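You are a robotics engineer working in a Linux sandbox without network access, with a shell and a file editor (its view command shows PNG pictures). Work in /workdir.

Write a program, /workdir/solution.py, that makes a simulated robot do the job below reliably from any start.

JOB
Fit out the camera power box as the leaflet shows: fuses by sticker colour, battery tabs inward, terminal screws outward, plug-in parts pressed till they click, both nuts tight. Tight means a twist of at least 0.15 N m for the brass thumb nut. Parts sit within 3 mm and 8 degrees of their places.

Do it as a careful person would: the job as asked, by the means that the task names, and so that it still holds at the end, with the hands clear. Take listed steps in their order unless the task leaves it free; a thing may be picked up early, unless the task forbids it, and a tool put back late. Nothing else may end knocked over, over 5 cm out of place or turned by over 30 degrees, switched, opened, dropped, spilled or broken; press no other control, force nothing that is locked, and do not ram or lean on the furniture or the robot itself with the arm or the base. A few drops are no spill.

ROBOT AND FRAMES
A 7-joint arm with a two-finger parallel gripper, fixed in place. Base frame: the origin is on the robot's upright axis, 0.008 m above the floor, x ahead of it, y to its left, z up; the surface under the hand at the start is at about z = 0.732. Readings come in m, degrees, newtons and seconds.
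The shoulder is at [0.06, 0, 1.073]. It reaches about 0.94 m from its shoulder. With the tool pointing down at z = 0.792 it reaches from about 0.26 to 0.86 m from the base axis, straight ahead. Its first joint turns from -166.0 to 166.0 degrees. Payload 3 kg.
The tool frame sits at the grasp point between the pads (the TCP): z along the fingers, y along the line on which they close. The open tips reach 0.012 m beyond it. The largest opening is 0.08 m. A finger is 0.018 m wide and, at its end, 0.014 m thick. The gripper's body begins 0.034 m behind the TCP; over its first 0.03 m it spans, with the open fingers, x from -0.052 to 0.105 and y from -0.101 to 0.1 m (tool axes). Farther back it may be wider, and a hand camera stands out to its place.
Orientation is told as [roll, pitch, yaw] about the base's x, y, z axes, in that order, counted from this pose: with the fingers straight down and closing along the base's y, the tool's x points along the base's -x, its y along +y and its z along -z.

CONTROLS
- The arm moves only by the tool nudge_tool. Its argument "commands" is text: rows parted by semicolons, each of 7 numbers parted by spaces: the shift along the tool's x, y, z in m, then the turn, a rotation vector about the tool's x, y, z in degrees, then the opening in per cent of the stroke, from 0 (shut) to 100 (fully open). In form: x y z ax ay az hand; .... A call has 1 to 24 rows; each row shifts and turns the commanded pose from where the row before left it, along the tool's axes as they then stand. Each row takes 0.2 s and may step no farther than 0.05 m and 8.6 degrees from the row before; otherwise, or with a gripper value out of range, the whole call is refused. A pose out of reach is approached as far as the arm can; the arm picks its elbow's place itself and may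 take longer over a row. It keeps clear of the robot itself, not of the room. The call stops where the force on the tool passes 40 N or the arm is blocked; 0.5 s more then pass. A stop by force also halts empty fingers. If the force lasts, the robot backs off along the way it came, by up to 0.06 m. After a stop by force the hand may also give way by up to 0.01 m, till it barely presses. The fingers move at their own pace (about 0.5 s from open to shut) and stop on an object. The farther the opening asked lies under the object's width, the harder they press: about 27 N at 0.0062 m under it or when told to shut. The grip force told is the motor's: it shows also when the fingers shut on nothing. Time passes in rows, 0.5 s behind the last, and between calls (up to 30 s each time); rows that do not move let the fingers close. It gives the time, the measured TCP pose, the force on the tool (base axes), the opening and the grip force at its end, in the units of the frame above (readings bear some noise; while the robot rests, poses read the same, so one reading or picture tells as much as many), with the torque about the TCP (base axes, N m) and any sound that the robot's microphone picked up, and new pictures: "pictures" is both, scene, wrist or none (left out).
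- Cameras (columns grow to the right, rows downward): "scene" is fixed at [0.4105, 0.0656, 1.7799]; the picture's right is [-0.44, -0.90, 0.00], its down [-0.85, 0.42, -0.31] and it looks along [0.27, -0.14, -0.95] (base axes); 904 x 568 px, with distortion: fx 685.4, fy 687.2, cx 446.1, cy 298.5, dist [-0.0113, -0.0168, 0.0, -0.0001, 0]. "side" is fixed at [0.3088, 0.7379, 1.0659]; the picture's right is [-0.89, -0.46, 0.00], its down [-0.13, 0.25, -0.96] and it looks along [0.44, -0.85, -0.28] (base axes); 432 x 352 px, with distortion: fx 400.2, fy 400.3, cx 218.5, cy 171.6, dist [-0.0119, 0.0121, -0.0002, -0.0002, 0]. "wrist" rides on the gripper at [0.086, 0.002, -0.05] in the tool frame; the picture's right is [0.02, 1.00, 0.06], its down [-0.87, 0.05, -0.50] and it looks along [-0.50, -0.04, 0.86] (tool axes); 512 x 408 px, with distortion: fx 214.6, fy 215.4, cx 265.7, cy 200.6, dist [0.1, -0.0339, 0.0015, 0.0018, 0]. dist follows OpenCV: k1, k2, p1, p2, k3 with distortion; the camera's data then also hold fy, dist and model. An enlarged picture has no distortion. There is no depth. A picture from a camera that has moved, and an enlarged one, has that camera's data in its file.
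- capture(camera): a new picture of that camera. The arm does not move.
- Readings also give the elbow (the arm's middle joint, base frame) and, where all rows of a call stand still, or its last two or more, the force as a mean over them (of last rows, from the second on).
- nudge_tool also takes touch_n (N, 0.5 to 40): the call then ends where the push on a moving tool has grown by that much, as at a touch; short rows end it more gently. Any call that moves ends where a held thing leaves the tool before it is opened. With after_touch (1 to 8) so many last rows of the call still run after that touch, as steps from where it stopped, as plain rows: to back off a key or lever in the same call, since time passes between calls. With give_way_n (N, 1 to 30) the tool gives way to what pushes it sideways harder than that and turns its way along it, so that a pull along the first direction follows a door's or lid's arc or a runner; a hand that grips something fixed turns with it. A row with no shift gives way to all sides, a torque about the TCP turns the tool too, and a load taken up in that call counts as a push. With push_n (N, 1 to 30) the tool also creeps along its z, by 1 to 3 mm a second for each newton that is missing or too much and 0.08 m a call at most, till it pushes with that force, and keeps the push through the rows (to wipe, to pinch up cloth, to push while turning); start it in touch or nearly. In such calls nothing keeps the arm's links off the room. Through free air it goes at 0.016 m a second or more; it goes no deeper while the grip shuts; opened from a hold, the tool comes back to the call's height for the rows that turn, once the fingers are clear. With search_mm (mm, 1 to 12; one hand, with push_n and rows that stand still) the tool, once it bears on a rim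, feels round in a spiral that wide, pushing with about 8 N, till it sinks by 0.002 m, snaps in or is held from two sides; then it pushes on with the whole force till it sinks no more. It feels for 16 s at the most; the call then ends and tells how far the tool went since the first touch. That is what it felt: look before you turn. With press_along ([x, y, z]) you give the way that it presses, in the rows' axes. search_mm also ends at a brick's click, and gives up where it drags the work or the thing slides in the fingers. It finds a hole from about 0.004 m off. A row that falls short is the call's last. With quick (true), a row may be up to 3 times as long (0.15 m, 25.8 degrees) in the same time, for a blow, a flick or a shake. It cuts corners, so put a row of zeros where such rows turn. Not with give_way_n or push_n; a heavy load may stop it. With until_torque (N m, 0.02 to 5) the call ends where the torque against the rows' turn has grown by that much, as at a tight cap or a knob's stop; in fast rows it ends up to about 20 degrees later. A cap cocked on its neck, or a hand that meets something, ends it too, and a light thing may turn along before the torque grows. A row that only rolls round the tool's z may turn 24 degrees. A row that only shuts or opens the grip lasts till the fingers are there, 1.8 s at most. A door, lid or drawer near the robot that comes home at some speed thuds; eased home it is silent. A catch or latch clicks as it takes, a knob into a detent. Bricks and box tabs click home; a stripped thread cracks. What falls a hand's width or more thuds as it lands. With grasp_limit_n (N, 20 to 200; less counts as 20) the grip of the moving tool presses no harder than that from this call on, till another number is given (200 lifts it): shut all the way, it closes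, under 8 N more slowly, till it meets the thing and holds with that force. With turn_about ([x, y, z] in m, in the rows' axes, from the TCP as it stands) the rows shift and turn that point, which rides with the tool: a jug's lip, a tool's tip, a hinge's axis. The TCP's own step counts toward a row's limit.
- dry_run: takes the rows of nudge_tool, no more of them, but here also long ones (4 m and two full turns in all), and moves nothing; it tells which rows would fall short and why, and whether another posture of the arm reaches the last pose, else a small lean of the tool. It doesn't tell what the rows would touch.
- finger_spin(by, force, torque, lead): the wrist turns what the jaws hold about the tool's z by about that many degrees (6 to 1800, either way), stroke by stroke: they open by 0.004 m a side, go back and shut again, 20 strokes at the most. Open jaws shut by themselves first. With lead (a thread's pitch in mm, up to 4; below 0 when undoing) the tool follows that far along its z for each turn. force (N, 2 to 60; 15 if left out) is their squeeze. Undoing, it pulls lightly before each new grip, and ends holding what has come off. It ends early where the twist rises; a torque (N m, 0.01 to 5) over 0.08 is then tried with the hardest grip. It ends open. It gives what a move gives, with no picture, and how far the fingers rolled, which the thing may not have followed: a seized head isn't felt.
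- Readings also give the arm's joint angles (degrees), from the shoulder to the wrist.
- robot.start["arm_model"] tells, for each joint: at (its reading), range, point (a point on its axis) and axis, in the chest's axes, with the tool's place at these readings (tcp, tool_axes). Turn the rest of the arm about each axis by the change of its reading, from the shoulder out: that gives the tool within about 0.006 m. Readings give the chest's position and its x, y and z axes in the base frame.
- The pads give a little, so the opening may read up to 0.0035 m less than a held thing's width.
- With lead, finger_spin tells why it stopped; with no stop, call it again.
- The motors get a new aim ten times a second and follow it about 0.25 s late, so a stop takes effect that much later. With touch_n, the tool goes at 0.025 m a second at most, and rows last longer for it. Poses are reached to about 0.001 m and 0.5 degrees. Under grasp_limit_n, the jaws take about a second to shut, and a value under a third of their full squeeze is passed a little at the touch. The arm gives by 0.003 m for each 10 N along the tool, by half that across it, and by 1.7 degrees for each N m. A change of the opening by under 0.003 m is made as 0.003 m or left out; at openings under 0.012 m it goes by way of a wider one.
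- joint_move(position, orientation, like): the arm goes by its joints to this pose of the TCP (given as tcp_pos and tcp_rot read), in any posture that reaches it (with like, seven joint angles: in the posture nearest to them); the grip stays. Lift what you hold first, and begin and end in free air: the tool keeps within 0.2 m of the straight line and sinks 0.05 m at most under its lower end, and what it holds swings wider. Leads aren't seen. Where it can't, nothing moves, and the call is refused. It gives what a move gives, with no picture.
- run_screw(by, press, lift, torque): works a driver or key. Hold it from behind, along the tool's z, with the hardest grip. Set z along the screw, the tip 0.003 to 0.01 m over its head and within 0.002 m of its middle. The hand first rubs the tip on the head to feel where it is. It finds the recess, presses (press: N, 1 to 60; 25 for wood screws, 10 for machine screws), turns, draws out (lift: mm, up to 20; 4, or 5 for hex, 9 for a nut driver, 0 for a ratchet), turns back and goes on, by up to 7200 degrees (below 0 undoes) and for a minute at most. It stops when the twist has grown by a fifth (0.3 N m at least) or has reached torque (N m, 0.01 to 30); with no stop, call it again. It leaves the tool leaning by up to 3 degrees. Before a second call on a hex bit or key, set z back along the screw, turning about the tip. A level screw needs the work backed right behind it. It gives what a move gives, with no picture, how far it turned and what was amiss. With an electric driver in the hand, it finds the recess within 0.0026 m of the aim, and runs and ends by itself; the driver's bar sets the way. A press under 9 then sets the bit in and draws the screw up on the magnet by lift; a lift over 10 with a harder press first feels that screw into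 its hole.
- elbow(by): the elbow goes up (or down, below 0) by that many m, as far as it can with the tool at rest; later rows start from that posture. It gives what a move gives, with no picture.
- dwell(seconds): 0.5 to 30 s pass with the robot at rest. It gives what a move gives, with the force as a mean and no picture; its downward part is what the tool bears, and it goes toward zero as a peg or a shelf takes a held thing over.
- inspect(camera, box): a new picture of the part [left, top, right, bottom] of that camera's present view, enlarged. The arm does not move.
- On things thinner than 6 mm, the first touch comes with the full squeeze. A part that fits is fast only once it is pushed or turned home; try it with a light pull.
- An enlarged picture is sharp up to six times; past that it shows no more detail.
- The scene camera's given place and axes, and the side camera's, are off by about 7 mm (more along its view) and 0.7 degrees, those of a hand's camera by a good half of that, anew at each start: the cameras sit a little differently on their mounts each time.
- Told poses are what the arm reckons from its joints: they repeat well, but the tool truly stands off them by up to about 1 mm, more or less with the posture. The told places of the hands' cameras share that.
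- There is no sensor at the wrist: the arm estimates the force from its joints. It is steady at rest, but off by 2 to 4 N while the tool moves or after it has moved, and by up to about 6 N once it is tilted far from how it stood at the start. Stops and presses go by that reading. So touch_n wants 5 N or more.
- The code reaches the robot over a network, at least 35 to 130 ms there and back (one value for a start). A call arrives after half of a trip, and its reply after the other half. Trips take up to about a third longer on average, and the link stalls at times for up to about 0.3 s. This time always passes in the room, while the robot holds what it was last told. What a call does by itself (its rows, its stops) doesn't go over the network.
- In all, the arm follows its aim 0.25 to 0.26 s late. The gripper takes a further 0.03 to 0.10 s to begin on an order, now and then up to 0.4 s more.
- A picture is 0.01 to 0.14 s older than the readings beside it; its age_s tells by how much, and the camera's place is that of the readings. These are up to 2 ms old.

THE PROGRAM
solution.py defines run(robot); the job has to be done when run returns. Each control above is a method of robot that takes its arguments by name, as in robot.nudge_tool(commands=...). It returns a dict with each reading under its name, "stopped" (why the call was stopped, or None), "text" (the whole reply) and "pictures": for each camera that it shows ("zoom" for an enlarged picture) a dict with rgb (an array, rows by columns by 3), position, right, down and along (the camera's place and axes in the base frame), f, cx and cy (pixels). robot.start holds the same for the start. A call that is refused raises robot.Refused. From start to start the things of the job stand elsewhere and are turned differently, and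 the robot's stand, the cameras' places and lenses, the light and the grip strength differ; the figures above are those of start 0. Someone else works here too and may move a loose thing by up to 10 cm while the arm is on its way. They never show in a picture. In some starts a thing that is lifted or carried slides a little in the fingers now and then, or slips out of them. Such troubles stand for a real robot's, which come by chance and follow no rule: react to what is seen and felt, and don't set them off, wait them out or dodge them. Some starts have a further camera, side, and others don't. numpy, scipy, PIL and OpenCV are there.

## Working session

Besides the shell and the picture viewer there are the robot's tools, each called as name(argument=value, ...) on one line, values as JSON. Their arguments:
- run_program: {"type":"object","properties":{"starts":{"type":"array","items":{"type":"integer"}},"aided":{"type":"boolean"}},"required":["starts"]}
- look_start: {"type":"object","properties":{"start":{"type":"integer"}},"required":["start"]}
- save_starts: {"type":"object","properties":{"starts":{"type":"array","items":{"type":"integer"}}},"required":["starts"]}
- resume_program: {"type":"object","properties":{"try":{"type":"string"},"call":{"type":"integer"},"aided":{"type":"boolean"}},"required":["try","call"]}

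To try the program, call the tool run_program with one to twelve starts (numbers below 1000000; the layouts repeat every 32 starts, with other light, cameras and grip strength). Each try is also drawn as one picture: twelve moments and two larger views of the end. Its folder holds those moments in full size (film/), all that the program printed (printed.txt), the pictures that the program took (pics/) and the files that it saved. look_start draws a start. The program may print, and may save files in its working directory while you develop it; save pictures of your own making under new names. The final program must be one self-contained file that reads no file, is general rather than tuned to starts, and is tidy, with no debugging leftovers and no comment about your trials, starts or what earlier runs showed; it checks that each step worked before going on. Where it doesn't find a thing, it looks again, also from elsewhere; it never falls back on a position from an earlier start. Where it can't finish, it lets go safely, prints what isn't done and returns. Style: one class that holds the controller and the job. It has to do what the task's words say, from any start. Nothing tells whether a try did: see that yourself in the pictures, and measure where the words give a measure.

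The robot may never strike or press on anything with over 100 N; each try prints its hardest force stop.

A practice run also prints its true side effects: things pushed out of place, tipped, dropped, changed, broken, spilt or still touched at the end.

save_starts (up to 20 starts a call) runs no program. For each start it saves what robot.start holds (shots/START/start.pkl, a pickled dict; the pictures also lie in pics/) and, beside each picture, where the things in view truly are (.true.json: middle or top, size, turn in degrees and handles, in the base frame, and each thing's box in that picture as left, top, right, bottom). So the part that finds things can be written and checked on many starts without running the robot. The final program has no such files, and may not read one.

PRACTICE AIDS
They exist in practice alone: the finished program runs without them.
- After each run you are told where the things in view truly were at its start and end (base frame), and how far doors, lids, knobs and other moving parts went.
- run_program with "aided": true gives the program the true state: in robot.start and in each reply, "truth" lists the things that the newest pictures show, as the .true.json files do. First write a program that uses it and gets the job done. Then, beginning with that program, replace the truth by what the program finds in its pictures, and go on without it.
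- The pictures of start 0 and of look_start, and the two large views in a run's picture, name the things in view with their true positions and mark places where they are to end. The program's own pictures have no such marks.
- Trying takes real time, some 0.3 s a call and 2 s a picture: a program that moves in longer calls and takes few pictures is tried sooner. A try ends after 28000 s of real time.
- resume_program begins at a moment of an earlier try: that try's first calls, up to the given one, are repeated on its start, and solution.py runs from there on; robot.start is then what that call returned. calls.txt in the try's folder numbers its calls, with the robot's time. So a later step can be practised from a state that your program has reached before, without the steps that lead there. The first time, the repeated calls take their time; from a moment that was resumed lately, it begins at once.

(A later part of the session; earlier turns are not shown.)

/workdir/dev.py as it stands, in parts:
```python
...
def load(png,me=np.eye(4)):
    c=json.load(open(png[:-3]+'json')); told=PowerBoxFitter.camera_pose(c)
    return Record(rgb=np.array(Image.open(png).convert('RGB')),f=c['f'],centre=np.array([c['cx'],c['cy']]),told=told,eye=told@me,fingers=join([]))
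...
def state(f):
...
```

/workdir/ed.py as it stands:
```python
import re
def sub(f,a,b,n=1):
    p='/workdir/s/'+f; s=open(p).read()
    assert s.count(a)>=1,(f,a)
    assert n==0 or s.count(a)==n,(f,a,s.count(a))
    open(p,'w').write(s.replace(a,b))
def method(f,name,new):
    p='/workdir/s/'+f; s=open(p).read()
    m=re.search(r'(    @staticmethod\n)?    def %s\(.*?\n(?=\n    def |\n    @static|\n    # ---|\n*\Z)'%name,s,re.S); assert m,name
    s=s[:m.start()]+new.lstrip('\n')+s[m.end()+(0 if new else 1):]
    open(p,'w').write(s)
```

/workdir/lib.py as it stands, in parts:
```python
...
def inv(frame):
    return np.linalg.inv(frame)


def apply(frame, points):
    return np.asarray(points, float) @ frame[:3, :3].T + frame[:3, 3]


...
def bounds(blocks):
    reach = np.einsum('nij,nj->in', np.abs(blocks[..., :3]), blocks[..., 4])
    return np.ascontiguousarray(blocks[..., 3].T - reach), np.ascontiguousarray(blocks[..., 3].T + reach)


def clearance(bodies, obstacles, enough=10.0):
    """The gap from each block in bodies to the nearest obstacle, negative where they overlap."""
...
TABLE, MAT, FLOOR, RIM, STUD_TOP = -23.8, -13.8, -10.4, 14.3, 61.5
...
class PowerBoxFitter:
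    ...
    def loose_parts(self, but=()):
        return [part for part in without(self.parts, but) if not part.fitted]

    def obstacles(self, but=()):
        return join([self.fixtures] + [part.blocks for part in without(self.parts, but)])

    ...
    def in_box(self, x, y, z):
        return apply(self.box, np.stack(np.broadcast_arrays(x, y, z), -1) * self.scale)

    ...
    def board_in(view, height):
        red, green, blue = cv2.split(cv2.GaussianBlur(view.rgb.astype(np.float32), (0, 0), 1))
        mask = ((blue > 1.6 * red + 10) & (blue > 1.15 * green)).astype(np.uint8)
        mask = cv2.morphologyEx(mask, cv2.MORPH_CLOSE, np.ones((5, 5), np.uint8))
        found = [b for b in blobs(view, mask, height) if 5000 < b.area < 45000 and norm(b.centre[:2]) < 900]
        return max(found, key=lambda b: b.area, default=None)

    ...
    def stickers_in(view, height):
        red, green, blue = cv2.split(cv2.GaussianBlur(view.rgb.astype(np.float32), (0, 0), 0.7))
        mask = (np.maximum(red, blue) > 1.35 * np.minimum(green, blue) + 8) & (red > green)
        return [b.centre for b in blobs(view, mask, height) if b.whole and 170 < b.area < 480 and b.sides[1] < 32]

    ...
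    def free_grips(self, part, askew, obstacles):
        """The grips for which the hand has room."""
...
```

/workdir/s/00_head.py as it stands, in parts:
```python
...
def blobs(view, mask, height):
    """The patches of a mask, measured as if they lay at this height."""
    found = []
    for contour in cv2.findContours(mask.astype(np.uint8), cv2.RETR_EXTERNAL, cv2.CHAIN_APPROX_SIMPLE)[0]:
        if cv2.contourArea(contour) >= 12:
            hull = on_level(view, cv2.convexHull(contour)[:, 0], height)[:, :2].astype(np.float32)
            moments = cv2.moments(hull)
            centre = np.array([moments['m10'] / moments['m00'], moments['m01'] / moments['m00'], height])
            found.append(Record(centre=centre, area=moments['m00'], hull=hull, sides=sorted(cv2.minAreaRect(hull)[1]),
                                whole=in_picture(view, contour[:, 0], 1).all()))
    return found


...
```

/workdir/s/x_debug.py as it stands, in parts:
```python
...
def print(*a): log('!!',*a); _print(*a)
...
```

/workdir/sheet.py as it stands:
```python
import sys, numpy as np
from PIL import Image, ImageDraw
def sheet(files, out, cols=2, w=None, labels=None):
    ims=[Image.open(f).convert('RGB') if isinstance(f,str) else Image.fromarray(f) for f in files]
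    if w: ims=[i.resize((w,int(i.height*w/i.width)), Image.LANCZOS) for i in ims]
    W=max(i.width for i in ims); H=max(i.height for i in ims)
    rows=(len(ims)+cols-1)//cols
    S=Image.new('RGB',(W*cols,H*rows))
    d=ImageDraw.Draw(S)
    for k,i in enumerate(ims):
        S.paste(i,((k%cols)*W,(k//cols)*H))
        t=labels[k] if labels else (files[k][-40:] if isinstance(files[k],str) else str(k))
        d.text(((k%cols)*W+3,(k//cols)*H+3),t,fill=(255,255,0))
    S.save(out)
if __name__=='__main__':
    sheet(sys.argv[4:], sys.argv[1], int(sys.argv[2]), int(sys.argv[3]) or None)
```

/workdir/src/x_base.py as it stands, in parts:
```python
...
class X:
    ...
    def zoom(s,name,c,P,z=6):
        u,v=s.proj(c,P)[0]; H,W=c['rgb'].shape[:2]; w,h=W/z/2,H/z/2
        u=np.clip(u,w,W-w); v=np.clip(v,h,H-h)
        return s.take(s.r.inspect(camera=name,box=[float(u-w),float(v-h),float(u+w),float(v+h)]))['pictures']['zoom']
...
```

run_program(starts=[0,7,11,12,34,35,36,37])

```text
start 0: the program ran to its end; ended at 2145 s after 1064 calls; force stops 0; side effects: none; picture: runs/024_start0/film.png
truly, at the start (base frame, m): stand-by battery middle [0.741, -0.416, 0.766], turned 170.0 degrees; battery strap middle [0.628, -0.403, 0.753], turned 87.0 degrees; orange fuse middle [0.733, 0.228, 0.744], turned -131.0 degrees; terminal block middle [0.54, 0.314, 0.739], turned 101.0 degrees; purple fuse middle [0.777, 0.293, 0.741], turned 87.0 degrees; terminal block middle [0.508, 0.103, 0.739], turned 22.0 degrees; red fuse middle [0.668, 0.18, 0.744], turned 140.0 degrees; terminal block middle [0.65, 0.279, 0.749], turned 37.0 degrees; red fuse middle [0.685, 0.082, 0.752], turned -94.0 degrees; terminal block middle [0.575, 0.277, 0.749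], turned -84.0 degrees; orange fuse middle [0.737, 0.263, 0.744], turned 152.0 degrees; terminal block middle [0.648, 0.097, 0.749], turned 129.0 degrees; purple fuse middle [0.732, 0.185, 0.744], turned 154.0 degrees; terminal block middle [0.59, 0.212, 0.749], turned 50.0 degrees; relay middle [0.685, -0.301, 0.755], turned 40.0 degrees; supply module middle [0.821, 0.095, 0.756], turned 173.0 degrees
truly, at the end (base frame, m): stand-by battery middle [0.739, -0.184, 0.77], turned -93.0 degrees; battery strap middle [0.739, -0.185, 0.799], turned 86.0 degrees; orange fuse middle [0.679, 0.01, 0.767], turned -94.0 degrees; terminal block middle [0.626, -0.151, 0.767], turned -93.0 degrees; purple fuse middle [0.668, -0.154, 0.767], turned -93.0 degrees; terminal block middle [0.634, -0.02, 0.767], turned -94.0 degrees; red fuse middle [0.673, -0.089, 0.767], turned -94.0 degrees; terminal block middle [0.632, -0.053, 0.767], turned -93.0 degrees; red fuse middle [0.675, -0.056, 0.767], turned -94.0 degrees; terminal block middle [0.63, -0.086, 0.767], turned -94.0 degrees; orange fuse middle [0.671, -0.121, 0.767], turned -93.0 degrees; terminal block middle [0.637, 0.012, 0.767], turned -94.0 degrees; purple fuse middle [0.677, -0.023, 0.767], turned -93.0 degrees; terminal block middle [0.628, -0.119, 0.767], turned -94.0 degrees; relay middle [0.642, -0.217, 0.769], turned -3.0 degrees; supply module middle [0.748, -0.03, 0.76], turned 86.0 degrees
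Trying again: the battery slipped out of the fingers
Trying again: the battery slipped out of the fingers
Trying again: the nut slipped out of the fingers
Trying again: the nut slipped out of the fingers
Trying again: the purple fuse is no longer where it was
Trying again: the terminal slipped out of the fingers
The power box is fitted out.

start 7: the program ran to its end; ended at 1676 s after 809 calls; force stops 0; side effects: none; picture: runs/024_start7/film.png
truly, at the start (base frame, m): stand-by battery middle [0.79, -0.388, 0.778], turned 123.0 degrees; battery strap middle [0.683, -0.368, 0.764], turned -83.0 degrees; orange fuse middle [0.661, 0.247, 0.755], turned 116.0 degrees; terminal block middle [0.595, 0.094, 0.76], turned 82.0 degrees; purple fuse middle [0.677, 0.278, 0.755], turned -138.0 degrees; terminal block middle [0.563, 0.263, 0.76], turned 171.0 degrees; red fuse middle [0.694, 0.155, 0.755], turned 168.0 degrees; terminal block middle [0.574, 0.31, 0.76], turned 24.0 degrees; red fuse middle [0.639, 0.114, 0.763], turned -83.0 degrees; terminal block middle [0.483, 0.306, 0.76], turned 75.0 degrees; orange fuse middle [0.63, 0.187, 0.763], turned -83.0 degrees; terminal block middle [0.52, 0.113, 0.76], turned 66.0 degrees; purple fuse middle [0.634, 0.28, 0.755], turned -160.0 degrees; terminal block middle [0.47, 0.202, 0.75], turned -73.0 degrees; relay middle [0.569, -0.271, 0.766], turned 52.0 degrees; supply module middle [0.754, 0.21, 0.767], turned -17.0 degrees
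truly, at the end (base frame, m): stand-by battery middle [0.743, -0.143, 0.782], turned -83.0 degrees; battery strap middle [0.743, -0.144, 0.811], turned -83.0 degrees; orange fuse middle [0.662, -0.093, 0.779], turned -83.0 degrees; terminal block middle [0.602, 0.035, 0.779], turned -83.0 degrees; purple fuse middle [0.666, -0.126, 0.779], turned -83.0 degrees; terminal block middle [0.615, -0.065, 0.779], turned -83.0 degrees; red fuse middle [0.658, -0.06, 0.779], turned 97.0 degrees; terminal block middle [0.611, -0.032, 0.779], turned -83.0 degrees; red fuse middle [0.654, -0.026, 0.779], turned -83.0 degrees; terminal block middle [0.619, -0.098, 0.779], turned -83.0 degrees; orange fuse middle [0.645, 0.04, 0.779], turned -83.0 degrees; terminal block middle [0.607, 0.002, 0.779], turned -83.0 degrees; purple fuse middle [0.65, 0.007, 0.779], turned -83.0 degrees; terminal block middle [0.623, -0.132, 0.779], turned -83.0 degrees; relay middle [0.651, -0.195, 0.78], turned 97.0 degrees; supply module middle [0.723, 0.013, 0.771], turned -83.0 degrees
Trying again: the purple fuse slipped out of the fingers
The power box is fitted out.

start 11: the program ran to its end; ended at 1797 s after 851 calls; force stops 0; side effects: none; picture: runs/024_start11/film.png
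truly, at the start (base frame, m): stand-by battery middle [0.742, -0.318, 0.771], turned 37.0 degrees; battery strap middle [0.666, -0.331, 0.757], turned 104.0 degrees; orange fuse middle [0.601, 0.258, 0.756], turned -84.0 degrees; terminal block middle [0.476, 0.331, 0.753], turned 26.0 degrees; purple fuse middle [0.642, 0.288, 0.748], turned 166.0 degrees; terminal block middle [0.557, 0.204, 0.753], turned 87.0 degrees; red fuse middle [0.592, 0.203, 0.748], turned -104.0 degrees; terminal block middle [0.551, 0.268, 0.753], turned 15.0 degrees; red fuse middle [0.613, 0.149, 0.756], turned -84.0 degrees; terminal block middle [0.543, 0.338, 0.753], turned 162.0 degrees; orange fuse middle [0.605, 0.222, 0.756], turned -84.0 degrees; terminal block middle [0.425, 0.241, 0.743], turned -105.0 degrees; purple fuse middle [0.629, 0.347, 0.748], turned -23.0 degrees; terminal block middle [0.464, 0.365, 0.743], turned 24.0 degrees; relay middle [0.575, -0.299, 0.759], turned 129.0 degrees; supply module middle [0.756, 0.253, 0.76], turned 75.0 degrees
truly, at the end (base frame, m): stand-by battery middle [0.713, -0.111, 0.775], turned -84.0 degrees; battery strap middle [0.713, -0.111, 0.804], turned 96.0 degrees; orange fuse middle [0.619, 0.075, 0.772], turned -84.0 degrees; terminal block middle [0.586, -0.03, 0.772], turned -84.0 degrees; purple fuse middle [0.636, -0.092, 0.773], turned 96.0 degrees; terminal block middle [0.593, -0.097, 0.772], turned -84.0 degrees; red fuse middle [0.629, -0.025, 0.772], turned -84.0 degrees; terminal block middle [0.579, 0.037, 0.772], turned -84.0 degrees; red fuse middle [0.626, 0.008, 0.772], turned -84.0 degrees; terminal block middle [0.575, 0.07, 0.772], turned -84.0 degrees; orange fuse middle [0.633, -0.059, 0.772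], turned -84.0 degrees; terminal block middle [0.59, -0.063, 0.772], turned -84.0 degrees; purple fuse middle [0.622, 0.042, 0.772], turned -84.0 degrees; terminal block middle [0.583, 0.003, 0.772], turned -84.0 degrees; relay middle [0.621, -0.161, 0.773], turned 96.0 degrees; supply module middle [0.695, 0.046, 0.764], turned 96.0 degrees
Trying again: the purple fuse slipped out of the fingers
Trying again: the fingers did not get round the terminal
The power box is fitted out.

start 12: the program ran to its end; ended at 131 s after 111 calls; force stops 0; side effects: none; picture: runs/024_start12/film.png
truly, at the start (base frame, m): stand-by battery middle [0.726, -0.437, 0.777], turned -106.0 degrees; battery strap middle [0.659, -0.42, 0.763], turned -90.0 degrees; orange fuse middle [0.669, 0.18, 0.762], turned -90.0 degrees; terminal block middle [0.566, 0.21, 0.758], turned 164.0 degrees; purple fuse middle [0.65, 0.267, 0.753], turned -108.0 degrees; terminal block middle [0.535, 0.142, 0.758], turned 84.0 degrees; red fuse middle [0.67, 0.106, 0.762], turned -90.0 degrees; terminal block middle [0.643, 0.149, 0.758], turned -19.0 degrees; red fuse middle [0.67, 0.069, 0.762], turned -90.0 degrees; terminal block middle [0.546, 0.106, 0.758], turned 116.0 degrees; orange fuse middle [0.711, 0.216, 0.753], turned 150.0 degrees; terminal block middle [0.5, 0.175, 0.748], turned 69.0 degrees; purple fuse middle [0.703, 0.114, 0.753], turned -111.0 degrees; terminal block middle [0.605, 0.276, 0.758], turned 42.0 degrees; relay middle [0.617, -0.332, 0.765], turned -74.0 degrees; supply module middle [0.784, 0.154, 0.766], turned -2.0 degrees
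truly, at the end (base frame, m): stand-by battery middle [0.726, -0.437, 0.777], turned -106.0 degrees; battery strap middle [0.659, -0.42, 0.763], turned -90.0 degrees; orange fuse middle [0.669, 0.18, 0.762], turned -90.0 degrees; terminal block middle [0.566, 0.21, 0.758], turned 164.0 degrees; purple fuse middle [0.65, 0.267, 0.753], turned -108.0 degrees; terminal block middle [0.535, 0.142, 0.758], turned 84.0 degrees; red fuse middle [0.67, 0.106, 0.762], turned -90.0 degrees; terminal block middle [0.643, 0.149, 0.758], turned -19.0 degrees; red fuse middle [0.67, 0.069, 0.762], turned -90.0 degrees; terminal block middle [0.546, 0.106, 0.758], turned 116.0 degrees; orange fuse middle [0.711, 0.216, 0.753], turned 150.0 degrees; terminal block middle [0.5, 0.175, 0.748], turned 69.0 degrees; purple fuse middle [0.703, 0.114, 0.753], turned -111.0 degrees; terminal block middle [0.605, 0.276, 0.758], turned 42.0 degrees; relay middle [0.617, -0.332, 0.765], turned -74.0 degrees; supply module middle [0.784, 0.154, 0.766], turned -2.0 degrees
Trying again: the box was not found
Trying again: the box was not found
Trying again: the box was not found
Not done: the whole job, as the box could not be made out.

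start 34: the program ran to its end; ended at 2047 s after 959 calls; force stops 0; side effects: none; picture: runs/024_start34/film.png
truly, at the start (base frame, m): stand-by battery middle [0.848, 0.289, 0.765], turned 18.0 degrees; battery strap middle [0.807, 0.18, 0.751], turned -29.0 degrees; orange fuse middle [0.482, 0.627, 0.742], turned 131.0 degrees; terminal block middle [0.335, 0.678, 0.747], turned 1.0 degrees; purple fuse middle [0.361, 0.751, 0.732], turned -33.0 degrees; terminal block middle [0.301, 0.652, 0.747], turned 97.0 degrees; red fuse middle [0.399, 0.71, 0.742], turned -50.0 degrees; terminal block middle [0.385, 0.503, 0.747], turned 119.0 degrees; red fuse middle [0.491, 0.551, 0.75], turned -46.0 degrees; terminal block middle [0.4, 0.607, 0.747], turned -86.0 degrees; orange fuse middle [0.442, 0.603, 0.75], turned -46.0 degrees; terminal block middle [0.342, 0.539, 0.747], turned -88.0 degrees; purple fuse middle [0.428, 0.69, 0.742], turned 105.0 degrees; terminal block middle [0.285, 0.673, 0.737], turned 25.0 degrees; relay middle [0.687, 0.216, 0.753], turned -11.0 degrees; supply module middle [0.532, 0.72, 0.754], turned 137.0 degrees
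truly, at the end (base frame, m): stand-by battery middle [0.723, 0.409, 0.769], turned -47.0 degrees; battery strap middle [0.724, 0.409, 0.797], turned -47.0 degrees; orange fuse middle [0.631, 0.402, 0.766], turned -46.0 degrees; terminal block middle [0.554, 0.421, 0.765], turned -46.0 degrees; purple fuse middle [0.653, 0.378, 0.766], turned -46.0 degrees; terminal block middle [0.577, 0.397, 0.765], turned -47.0 degrees; red fuse middle [0.608, 0.426, 0.766], turned -47.0 degrees; terminal block middle [0.509, 0.468, 0.766], turned -47.0 degrees; red fuse middle [0.586, 0.45, 0.766], turned -47.0 degrees; terminal block middle [0.532, 0.444, 0.765], turned -46.0 degrees; orange fuse middle [0.54, 0.498, 0.766], turned -47.0 degrees; terminal block middle [0.622, 0.349, 0.765], turned -46.0 degrees; purple fuse middle [0.563, 0.474, 0.766], turned -46.0 degrees; terminal block middle [0.6, 0.373, 0.765], turned -47.0 degrees; relay middle [0.682, 0.316, 0.767], turned 44.0 degrees; supply module middle [0.617, 0.521, 0.758], turned 134.0 degrees
Trying again: the battery slipped out of the fingers
Trying again: no way was found to take the purple fuse
The power box is fitted out.

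start 35: the program ran to its end; ended at 2005 s after 1096 calls; force stops 2, the hardest at 45 N; side effects: none; picture: runs/024_start35/film.png
truly, at the start (base frame, m): stand-by battery middle [0.745, -0.456, 0.767], turned 64.0 degrees; battery strap middle [0.666, -0.5, 0.754], turned 82.0 degrees; orange fuse middle [0.683, 0.176, 0.745], turned 32.0 degrees; terminal block middle [0.536, 0.093, 0.74], turned 83.0 degrees; purple fuse middle [0.829, 0.206, 0.735], turned 111.0 degrees; terminal block middle [0.628, 0.04, 0.75], turned 162.0 degrees; red fuse middle [0.734, 0.039, 0.745], turned 179.0 degrees; terminal block middle [0.634, 0.107, 0.75], turned 114.0 degrees; red fuse middle [0.706, 0.092, 0.745], turned -47.0 degrees; terminal block middle [0.569, 0.032, 0.75], turned 82.0 degrees; orange fuse middle [0.684, 0.037, 0.753], turned -92.0 degrees; terminal block middle [0.5, 0.091, 0.74], turned -105.0 degrees; purple fuse middle [0.658, -0.046, 0.745], turned -163.0 degrees; terminal block middle [0.632, 0.202, 0.741], turned -39.0 degrees; relay middle [0.571, -0.436, 0.756], turned -155.0 degrees; supply module middle [0.814, 0.042, 0.757], turned 74.0 degrees
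truly, at the end (base frame, m): stand-by battery middle [0.744, -0.294, 0.771], turned -91.0 degrees; battery strap middle [0.744, -0.293, 0.799], turned 88.0 degrees; orange fuse middle [0.675, -0.233, 0.768], turned -91.0 degrees; terminal block middle [0.536, 0.093, 0.74], turned 83.0 degrees; purple fuse middle [0.677, -0.136, 0.768], turned -92.0 degrees; terminal block middle [0.628, 0.04, 0.75], turned 162.0 degrees; red fuse middle [0.677, -0.169, 0.768], turned -92.0 degrees; terminal block middle [0.634, 0.107, 0.75], turned 114.0 degrees; red fuse middle [0.675, -0.201, 0.768], turned -92.0 degrees; terminal block middle [0.569, 0.032, 0.75], turned 82.0 degrees; orange fuse middle [0.679, -0.104, 0.769], turned -92.0 degrees; terminal block middle [0.5, 0.091, 0.74], turned -105.0 degrees; purple fuse middle [0.64, -0.043, 0.745], turned -176.0 degrees; terminal block middle [0.632, 0.202, 0.741], turned -39.0 degrees; relay middle [0.65, -0.329, 0.769], turned -91.0 degrees; supply module middle [0.748, -0.141, 0.761], turned 88.0 degrees
Trying again: the fingers did not take the purple fuse
Trying again: the fingers did not take the purple fuse
Trying again: no way was found to take the purple fuse
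Trying again: no way was found to take the purple fuse
Trying again: no way was found to take the purple fuse
Trying again: no way was found to take the purple fuse
Trying again: no way was found to take the purple fuse
Trying again: no way was found to take the purple fuse
Trying again: no way was found to take the purple fuse
Trying again: no way was found to take the purple fuse
Trying again: no way was found to take the purple fuse
Trying again: no way was found to take the purple fuse
Trying again: no way was found to take the purple fuse
Trying again: no way was found to take the purple fuse
Trying again: no way was found to take the purple fuse
Trying again: no way was found to take the purple fuse
Trying again: no way was found to take the purple fuse
Trying again: no way was found to take the purple fuse
Trying again: no way was found to take the purple fuse
Trying again: no way was found to take the purple fuse
Trying again: no way was found to take the purple fuse
Trying again: no way was found to take the purple fuse
Trying again: no way was found to take the purple fuse
Trying again: no way was found to take the purple fuse
Trying again: no way was found to take the purple fuse
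Trying again: no way was found to take the purple fuse
Trying again: no way was found to take the purple fuse
Trying again: no way was found to take the purple fuse
Trying again: no way was found to take the purple fuse
Trying again: no way was found to take the purple fuse
Trying again: no way was found to take the purple fuse
Trying again: no way was found to take the purple fuse
Not done: purple fuse, terminal, terminal, terminal, terminal, terminal, terminal.

start 36: the program ran to its end; ended at 2818 s after 1400 calls; force stops 0; side effects: none; picture: runs/024_start36/film.png
truly, at the start (base frame, m): stand-by battery middle [0.818, 0.365, 0.777], turned 64.0 degrees; battery strap middle [0.735, 0.241, 0.764], turned 129.0 degrees; orange fuse middle [0.417, 0.595, 0.754], turned -113.0 degrees; terminal block middle [0.151, 0.675, 0.752], turned 142.0 degrees; purple fuse middle [0.275, 0.763, 0.754], turned -97.0 degrees; terminal block middle [0.29, 0.594, 0.759], turned 72.0 degrees; red fuse middle [0.392, 0.647, 0.763], turned -47.0 degrees; terminal block middle [0.275, 0.729, 0.759], turned 66.0 degrees; red fuse middle [0.392, 0.757, 0.754], turned -156.0 degrees; terminal block middle [0.224, 0.722, 0.759], turned -83.0 degrees; orange fuse middle [0.367, 0.673, 0.763], turned -47.0 degrees; terminal block middle [0.221, 0.685, 0.759], turned -105.0 degrees; purple fuse middle [0.318, 0.75, 0.754], turned -179.0 degrees; terminal block middle [0.3, 0.671, 0.759], turned 18.0 degrees; relay middle [0.666, 0.21, 0.766], turned -85.0 degrees; supply module middle [0.469, 0.738, 0.767], turned -139.0 degrees
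truly, at the end (base frame, m): stand-by battery middle [0.655, 0.473, 0.781], turned -46.0 degrees; battery strap middle [0.655, 0.474, 0.811], turned 133.0 degrees; orange fuse middle [0.389, 0.585, 0.754], turned -130.0 degrees; terminal block middle [0.151, 0.675, 0.752], turned 142.0 degrees; purple fuse middle [0.49, 0.54, 0.778], turned -47.0 degrees; terminal block middle [0.29, 0.594, 0.759], turned 72.0 degrees; red fuse middle [0.513, 0.515, 0.778], turned -47.0 degrees; terminal block middle [0.275, 0.729, 0.759], turned 66.0 degrees; red fuse middle [0.537, 0.491, 0.778], turned 134.0 degrees; terminal block middle [0.224, 0.722, 0.759], turned -83.0 degrees; orange fuse middle [0.467, 0.565, 0.778], turned -47.0 degrees; terminal block middle [0.221, 0.685, 0.759], turned -105.0 degrees; purple fuse middle [0.583, 0.442, 0.778], turned -47.0 degrees; terminal block middle [0.3, 0.671, 0.759], turned 18.0 degrees; relay middle [0.612, 0.378, 0.78], turned -137.0 degrees; supply module middle [0.546, 0.588, 0.771], turned 133.0 degrees
Trying again: the battery slipped out of the fingers
Trying again: the nut slipped out of the fingers
Trying again: the fingers did not take the nut
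Trying again: the nut slipped out of the fingers
Trying again: the nut slipped out of the fingers
Trying again: the nut did not go in
Trying again: the fingers did not take the orange fuse
Trying again: the fingers did not get round the purple fuse
Trying again: the red fuse slipped out of the fingers
Trying again: the orange fuse is no longer where it was
Trying again: the red fuse slipped out of the fingers
Trying again: no way was found to take the purple fuse or the orange fuse
Trying again: no way was found to take the orange fuse
Trying again: no way was found to take the orange fuse
Trying again: no way was found to take the orange fuse
Trying again: no way was found to take the orange fuse
Trying again: no way was found to take the orange fuse
Trying again: no way was found to take the orange fuse
Trying again: no way was found to take the orange fuse
Trying again: no way was found to take the orange fuse
Trying again: no way was found to take the orange fuse
Trying again: no way was found to take the orange fuse
Trying again: no way was found to take the orange fuse
Trying again: no way was found to take the orange fuse
Trying again: no way was found to take the orange fuse
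Trying again: no way was found to take the orange fuse
Trying again: no way was found to take the orange fuse
Trying again: no way was found to take the orange fuse
Trying again: no way was found to take the orange fuse
Trying again: no way was found to take the orange fuse
Trying again: no way was found to take the orange fuse
Trying again: no way was found to take the orange fuse
Trying again: no way was found to take the orange fuse
Trying again: no way was found to take the orange fuse
Trying again: no way was found to take the orange fuse
Trying again: no way was found to take the orange fuse
Trying again: no way was found to take the orange fuse
Not done: orange fuse, terminal, terminal, terminal, terminal, terminal, terminal.

start 37: the program ran to its end; ended at 2962 s after 1505 calls; force stops 0; side effects: none; picture: runs/024_start37/film.png
truly, at the start (base frame, m): stand-by battery middle [0.797, 0.373, 0.781], turned 132.0 degrees; battery strap middle [0.752, 0.287, 0.767], turned 124.0 degrees; orange fuse middle [0.291, 0.686, 0.766], turned -39.0 degrees; terminal block middle [0.266, 0.54, 0.762], turned 71.0 degrees; purple fuse middle [0.19, 0.753, 0.747], turned 40.0 degrees; terminal block middle [0.164, 0.727, 0.753], turned 106.0 degrees; red fuse middle [0.319, 0.716, 0.757], turned 162.0 degrees; terminal block middle [0.18, 0.692, 0.762], turned -52.0 degrees; red fuse middle [0.372, 0.656, 0.757], turned 43.0 degrees; terminal block middle [0.206, 0.607, 0.762], turned -92.0 degrees; orange fuse middle [0.342, 0.688, 0.757], turned -138.0 degrees; terminal block middle [0.322, 0.515, 0.762], turned 64.0 degrees; purple fuse middle [0.36, 0.598, 0.757], turned -20.0 degrees; terminal block middle [0.142, 0.65, 0.762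], turned 44.0 degrees; relay middle [0.625, 0.285, 0.769], turned 8.0 degrees; supply module middle [0.411, 0.763, 0.77], turned -116.0 degrees
truly, at the end (base frame, m): 
Trying again: the fingers did not get round the battery
Trying again: the battery slipped out of the fingers
Trying again: the nut slipped out of the fingers
Trying again: the purple fuse slipped out of the fingers
Trying again: no way was found to take the purple fuse
Trying again: the terminal slipped out of the fingers
Trying again: no way was found to take the terminal
Trying again: no way was found to take the terminal
Trying again: no way was found to take the terminal
Trying again: no way was found to take the terminal
Trying again: no way was found to take the terminal
Trying again: no way was found to take the terminal
Trying again: no way was found to take the terminal
Trying again: no way was found to take the terminal
Trying again: no way was found to take the terminal
Trying again: no way was found to take the terminal
Trying again: no way was found to take the terminal
Trying again: no way was found to take the terminal
Trying again: no way was found to take the terminal
Trying again: no way was found to take the terminal
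Trying again: no way was found to take the terminal
Trying again: no way was found to take the terminal
Not done: terminal.
```

```bash
cd /workdir && for n in 0 7 11 34 36 37; do grep -h -B2 'slipped' runs/024_start$n/log.txt | grep -v '^--\|slipped' | sed 's/the commanded pose.*//; s/ \+/ /g' | cut -c1-130 | paste - - | sed "s/^/$n: /"; done
```

```text
0: 167 MOVE battery [350. 113. 12.] seat t-8/r0>t-8/r-0 cy o8,8 [112. 95. 15.] t=252	174 >> stopped in row 7: the held thing left the tool; 
0: 198 MOVE battery [350. 111. 11.] seat t-8/r0>t-8/r0 cy o8,8 [112. 95. 15.] t=303	204 >> stopped in row 5: the held thing left the tool; 
0: 271 MOVE nut [299. -85. -4.] seat t0/r0>t-0/r-0 cx o8,8 [51. 95. 60.] t=424	277 >> stopped in row 9: the held thing left the tool; 
0: 363 MOVE nut [242. -26. -1.] table t-36/r0>t54/r0 cx o8,8 [ 300. -180. -13.] t=660	371 >> stopped in row 8: the held thing left the tool; 
0: 853 MOVE terminal [ 332. -210. -9.] seat t0/r-0>t0/r0 cx o8,4 [-51. -22. 16.] t=1759	859 >> stopped in row 12: the held thing left the tool; 
7: 404 MOVE purple fuse [-322. 85. -12.] table t-0/r1>t-0/r-0 cx o8,8 [ 240. -180. -21.] t=975	410 >> stopped in row 17: the held thing left the tool; 
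11: 502 MOVE purple fuse [-295. 71. -12.] holder t-32/r-0>t58/r-0 cx o8,8 [-345. 24. 0.] t=1140	509 >> stopped in row 11: the held thing left the tool; 
34: 234 MOVE battery [ 120. -180. 0.] seat t0/r-0>t-0/r-0 cy o8,8 [112. 95. 15.] t=390	240 >> stopped in row 12: the held thing left the tool; 
36: 172 MOVE battery [304. 140. 12.] table t-24/r-0>t-24/r0 cy o8,8 [ 360. -240. 2.] t=290	178 >> stopped in row 6: the held thing left the tool; 
36: 290 MOVE nut [427. -66. -4.] seat t0/r0>t-0/r0 cy o8,8 [173. 95. 60.] t=621	296 >> stopped in row 6: the held thing left the tool; 
36: 376 MOVE nut [ 360. -240. -13.] seat t0/r0>t-0/r-0 cx o8,8 [173. 95. 60.] t=771	384 >> stopped in row 4: the held thing left the tool; 
36: 414 MOVE nut [ 360. -240. -13.] seat t0/r-0>t0/r-0 cx o8,8 [173. 95. 60.] t=831	421 >> stopped in row 13: the held thing left the tool; 
36: 706 MOVE red fuse [-271. -240. -22.] holder t50/r-0>t-32/r-0 cx o8,8 [-272. 24. 0.] t=1529	712 >> stopped in row 5: the held thing left the tool; 
36: 864 MOVE red fuse [-235. -236. -21.] holder t50/r-0>t-32/r0 cx o8,8 [-272. 24. 0.] t=1813	870 >> stopped in row 13: the held thing left the tool; 
37: 222 MOVE battery [375. 58. 11.] table t24/r-0>t24/r0 cy o8,8 [ 300. -240. 2.] t=377	228 >> stopped in row 4: the held thing left the tool; 
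37: 337 MOVE nut [441. -61. -4.] seat t-0/r0>t-0/r-0 cy o9,9 [173. 95. 60.] t=691	346 >> stopped in row 7: the held thing left the tool; 
37: 459 MOVE purple fuse [-164. -2. -13.] table t0/r-0>t0/r-0 cx o8,8 [ 210. -180. -21.] t=1089	465 >> stopped in row 13: the held thing left the tool; 
37: 777 MOVE terminal [-134. -91. -7.] table t0/r0>t0/r-0 cx o8,8 [ 210. -180. -16.] t=1661	783 >> stopped in row 7: the held thing left the tool; 
```

```bash
cd /workdir && sed -n '/^777 MOVE/,$p' runs/024_start37/log.txt | grep -v 'DONE\|plug_in\|>>' | sed 's/ \+/ /g' | cut -c1-120 | awk 'NR<12 || NR>200' | head -30; tail -4 runs/024_start37/log.txt | cut -c1-200; python - <<'E'
import glob
from sheet import sheet
fs=sorted(glob.glob('runs/024_start12/pics/*zoom.png'))[:3]+['runs/024_start12/pics/000_scene.png']+sorted(glob.glob('runs/024_start37/film/*'))[-2:]
print(fs); sheet(fs,'t.png',3,620)
E
```

```text
777 MOVE terminal [-134. -91. -7.] table t0/r0>t0/r-0 cx o8,8 [ 210. -180. -16.] t=1661
783 !! Trying again: the terminal slipped out of the fingers
783 search
789 study [ -61. -105. -8.] terminal 0.74 up [-0.0, 0.0, -1.0]
800 search end, missing []
804 study [-195. -106. -7.] terminal 0.87 up [-0.0, 1.0, -0.0] moved [ 0.1 0.2 -0.2] 0
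804 MOVE terminal [-195. -106. -7.] table t-0/r0>t0/r-0 cx o8,8 [ 210. -180. -16.] t=1708
817 study [ 211. -180. -17.] terminal 0.90 up [0.0, 1.0, -0.0] moved [ 0.4 -0.4 0.1] 0
817 MOVE terminal [ 211. -181. -17.] table t-36/r-0>t54/r0 cx o8,8 [ 210. -180. -9.] t=1734
833 study [ 210. -180. -9.] terminal 0.86 up [0.0, 0.0, 1.0] moved [-0.1 0. 0. ] 0
833 MOVE terminal [ 210. -180. -9.] seat t-0/r-0>t-0/r-0 cx o8,8 [-85. -22. 16.] t=1764
1504   study [-240. -179.  -16.] terminal 0.88 up [0.0, -0.0, -1.0] moved [-0.1 -0.3 -0.4] 0
1504 !! Trying again: no way was found to take the terminal
1505 !! Not done: terminal.
1505 END done 17 scale 0.989 sim 2962 real 2733 cpu 169
['runs/024_start12/pics/002_zoom.png', 'runs/024_start12/pics/004_zoom.png', 'runs/024_start12/pics/007_zoom.png', 'runs/024_start12/pics/000_scene.png', 'runs/024_start37/film/10_2551s.png', 'runs/024_start37/film/11_2962s.png']
```

View /workdir/t.png

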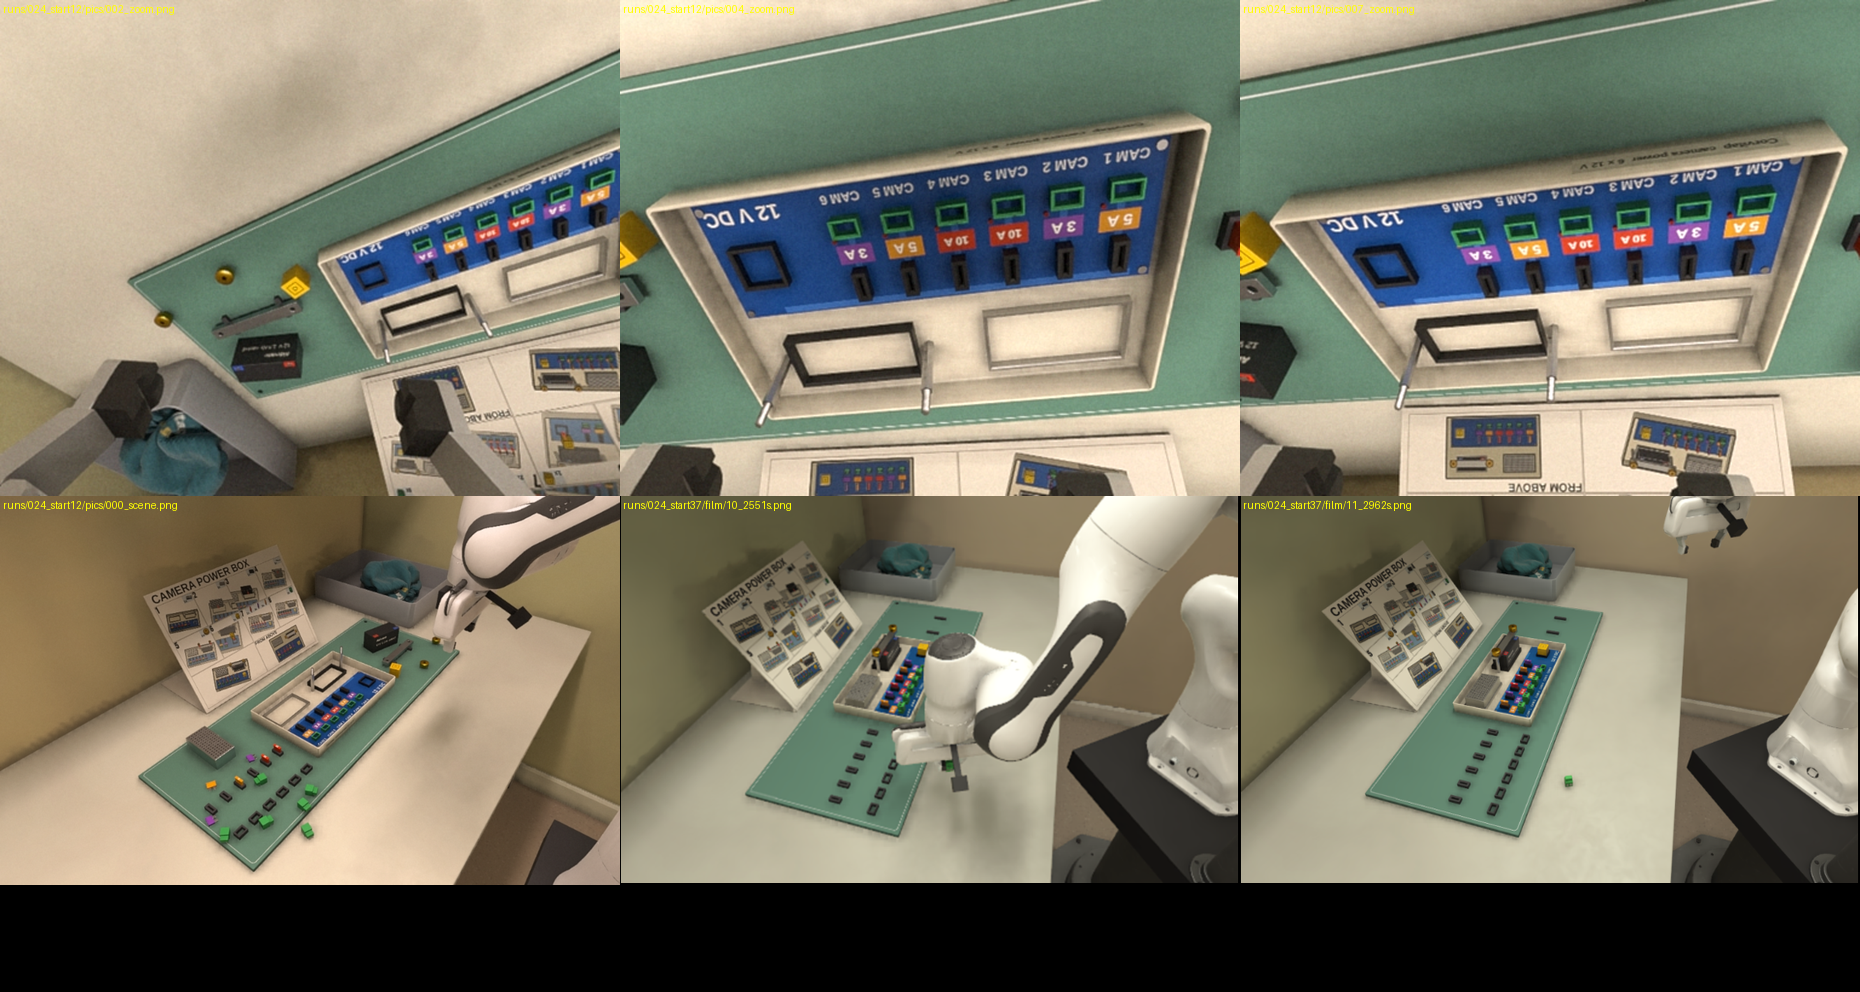

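```bash
cd /workdir && cat > i7.py <<'E'
from dev import *
P=PowerBoxFitter
def count(v):
    b=P.board_in(v,760.)
    return b and len([s for s in P.stickers_in(v,760.) if cv2.pointPolygonTest(b.hull,(s[0],s[1]),True)>15])
gains=[(1,1,1),(1.15,1,.85),(.85,1,1.15),(1,1.12,1),(1,.88,1),(.6,.6,.6),(1.5,1.5,1.5),(1.25,1,.75)]
for d in sorted(glob.glob('runs/02[14]_start*')):
    o=[]
    for f in sorted(glob.glob(d+'/pics/00[3-9]_zoom.png'))[:1]:
        v=load(f); rgb=v.rgb
        for g in gains:
            v.rgb=np.clip(rgb*np.array(g,float),0,255).astype(np.uint8); o.append(count(v))
    if set(o)!={6}: print(d,o)
E
python i7.py; python - <<'E'
from ed import *
sub('00_head.py','''cv2.RETR_EXTERNAL, cv2.CHAIN_APPROX_SIMPLE)[0]:
        if cv2.contourArea(contour) >= 12:''','''cv2.RETR_LIST, cv2.CHAIN_APPROX_SIMPLE)[0]:
        if cv2.contourArea(contour, oriented=True) <= -12:''')
E
echo after; python i7.py
```

```text
runs/021_start1 [6, 0, 6, 6, 5, 6, 6, 0]
runs/021_start10 [6, 0, 6, 6, 6, 6, 6, 0]
runs/021_start13 [4, 4, 4, 4, 4, 4, 4, 0]
runs/021_start14 [6, 0, 6, 6, 6, 6, 6, 0]
runs/021_start15 [6, 5, 6, 6, 6, 6, 6, 0]
runs/021_start2 [6, 0, 6, 6, 6, 6, 6, None]
runs/021_start3 [6, 0, 6, 6, 6, 6, 6, 0]
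runs/021_start4 [6, 0, 6, 6, 5, 6, 6, 0]
runs/021_start5 [4, 0, 5, 4, 4, 4, 4, 0]
runs/021_start6 [6, 0, 6, 6, 6, 6, 6, 0]
runs/021_start8 [0, 0, 6, 0, 0, 6, 6, 0]
runs/021_start9 [6, 0, 6, 6, 6, 6, 6, 0]
runs/024_start0 [6, 0, 6, 6, 6, 6, 6, 0]
runs/024_start11 [None, None, None, None, None, None, None, None]
runs/024_start12 [5, 0, 6, 6, 2, 6, 5, 0]
runs/024_start34 [6, 0, 6, 6, 6, 6, 6, 0]
runs/024_start35 [6, 0, 6, 6, 6, 6, 6, 0]
runs/024_start36 [6, 0, 6, 6, 4, 6, 4, 0]
runs/024_start37 [4, 0, 4, 4, 4, 4, 4, 0]
runs/024_start7 [6, 0, 6, 6, 6, 6, 6, 0]
after
runs/021_start1 [6, 6, 6, 6, 5, 6, 6, 6]
runs/021_start10 [6, 6, 6, 6, 6, 6, 6, 0]
runs/021_start13 [4, 4, 4, 4, 4, 4, 4, 0]
runs/021_start14 [6, 6, 6, 6, 6, 6, 6, 0]
runs/021_start15 [6, 5, 6, 6, 6, 6, 6, 0]
runs/021_start2 [6, 6, 6, 6, 6, 6, 6, None]
runs/021_start3 [6, 6, 6, 6, 6, 6, 6, 3]
runs/021_start4 [6, 6, 6, 6, 5, 6, 6, 0]
runs/021_start5 [4, 6, 5, 4, 4, 4, 4, 4]
runs/021_start6 [6, 6, 6, 6, 6, 6, 6, 7]
runs/021_start8 [6, 9, 6, 6, 6, 6, 6, 0]
runs/024_start0 [6, 6, 6, 6, 6, 6, 6, 1]
runs/024_start11 [None, None, None, None, None, None, None, None]
runs/024_start12 [5, 6, 6, 6, 2, 6, 5, 1]
runs/024_start34 [6, 6, 6, 6, 6, 6, 6, 1]
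runs/024_start35 [6, 6, 6, 6, 6, 6, 6, 1]
runs/024_start36 [6, 6, 6, 6, 4, 6, 4, 0]
runs/024_start37 [4, 3, 4, 4, 4, 4, 4, 0]
```

```bash
cd /workdir && grep 'MOVE terminal' runs/024_start37/log.txt | tail -3 | cut -c1-120; for n in 35 36; do grep -A12 'drag' runs/024_start$n/log.txt | grep 'MOVE\|gap\|!!' | sed 's/ \+/ /g'| cut -c1-120 | head -9; done; grep -B4 'no way' runs/024_start34/log.txt | sed 's/ \+/ /g'| cut -c1-130; cat > i1.py <<'E'
from dev import *
for n in (35,36):
    j,D=state(sorted(glob.glob('runs/024_start%d/*_state.pkl'%n))[-1])
    p=[p for p in j.loose_parts() if p.kind.shape=='fuse'][0]
    print((apply(inv(j.box),p.frame[:3,3])/j.scale).round(1),(inv(j.box)@p.frame)[:3,:3].round(2).tolist())
    obs=j.obstacles([p]); raised=obs[bounds(obs)[1][2]>j.in_box(0,0,MAT+3)[2]]; print(clearance(p.blocks,raised,26.).min(),len(j.free_grips(p,False,obs)),len(j.free_grips(p,True,obs)))
E
python i1.py
```

```text
1427 MOVE terminal [-240. -180.  -17.] table t-0/r-0>t0/r-0 cx o8,8 [-240. -180.  -16.] t=2820
1459 MOVE terminal [-240. -180.  -17.] table t-0/r-0>t-0/r0 cx o8,8 [-240. -180.  -16.] t=2876
1491 MOVE terminal [-240. -180.  -17.] table t-0/r-0>t0/r0 cx o8,8 [-240. -180.  -16.] t=2931
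406 MOVE purple fuse [-147. 1. -12.] drag t0/r0>t0/r0 cz o1,0 [-156. -16. -12.] t=979
419 MOVE purple fuse [-155. -13. -12.] table* t28/r0>t28/r0 cx o8,8 [ 150. -180. -21.] t=1000
425 gap 0.0 for 22.8 short [-0.8 1.4 1.6] [-1. 3.6 2.2]
425 !! Trying again: the fingers did not take the purple fuse
446 MOVE orange fuse [-379. 15. -12.] table t-0/r0>t-0/r-0 cx o8,8 [ 150. -180. -21.] t=1036
665 MOVE purple fuse [-148. -16. -12.] drag t0/r0>t0/r0 cz o1,0 [-154. -16. -12.] t=1444
677 MOVE purple fuse [-151. -16. -12.] table* t40/r0>t40/r-0 cx o5,8 [ 150. -180. -21.] t=1461
684 gap 0.0 for 22.8 short [-1. 0.3 1.1] [-2.4 3.7 2.7]
684 !! Trying again: the fingers did not take the purple fuse
613 MOVE orange fuse [-143. 8. -11.] drag t0/r0>t0/r-0 cz o1,0 [-149. -18. -11.] t=1368
626 MOVE orange fuse [-148. -13. -12.] drag t0/r0>t0/r0 cz o1,0 [-154. -15. -12.] t=1388
638 MOVE orange fuse [-150. -14. -11.] table* t28/r-0>t28/r0 cx o8,8 [-270. -240. -21.] t=1404
642 gap 0.0 for 23.8 short [-0.6 0.3 2.9] [ 0.7 -1. 7.1]
642 !! Trying again: the fingers did not take the orange fuse
663 MOVE purple fuse [-322. 42. -13.] table* t0/r-0>t-0/r-0 cx o4,8 [-270. -240. -21.] t=1450
670 gap 28.3 for 24.7 short [ 0.6 -0.1 6.1] [ 0.6 -1.3 2.3]
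670 !! Trying again: the fingers did not get round the purple fuse
741 MOVE purple fuse [-365. 20. -12.] drag t0/r0>t0/r-0 cx o1,0 [-378. -4. -12.] t=1593
612 >> stopped in row 4: it sank and bears again, or is held from two sides; the commanded pose is now the measured one
612 plug_in True True calls 4 [-0. 0.4 -0.3] [1.4 0.9 1.5]
619 study [17. 22. 15.] red fuse 0.74 up [-0.0, 0.0, 1.0] moved [-0.3 -0.2 1.2] 1
619 DONE red fuse [0.3 0.3 1. ] 0.1
619 !! Trying again: no way was found to take the purple fuse
[-149.3  -17.6  -12.4] [[0.99, 0.0, -0.1], [0.1, 0.0, 0.99], [-0.0, -1.0, 0.0]]
16.356948197029446 0 0
[-154.4  -18.3  -11.4] [[0.99, 0.0, -0.1], [0.1, -0.0, 0.99], [0.0, -1.0, -0.0]]
16.95435501640882 0 0
```

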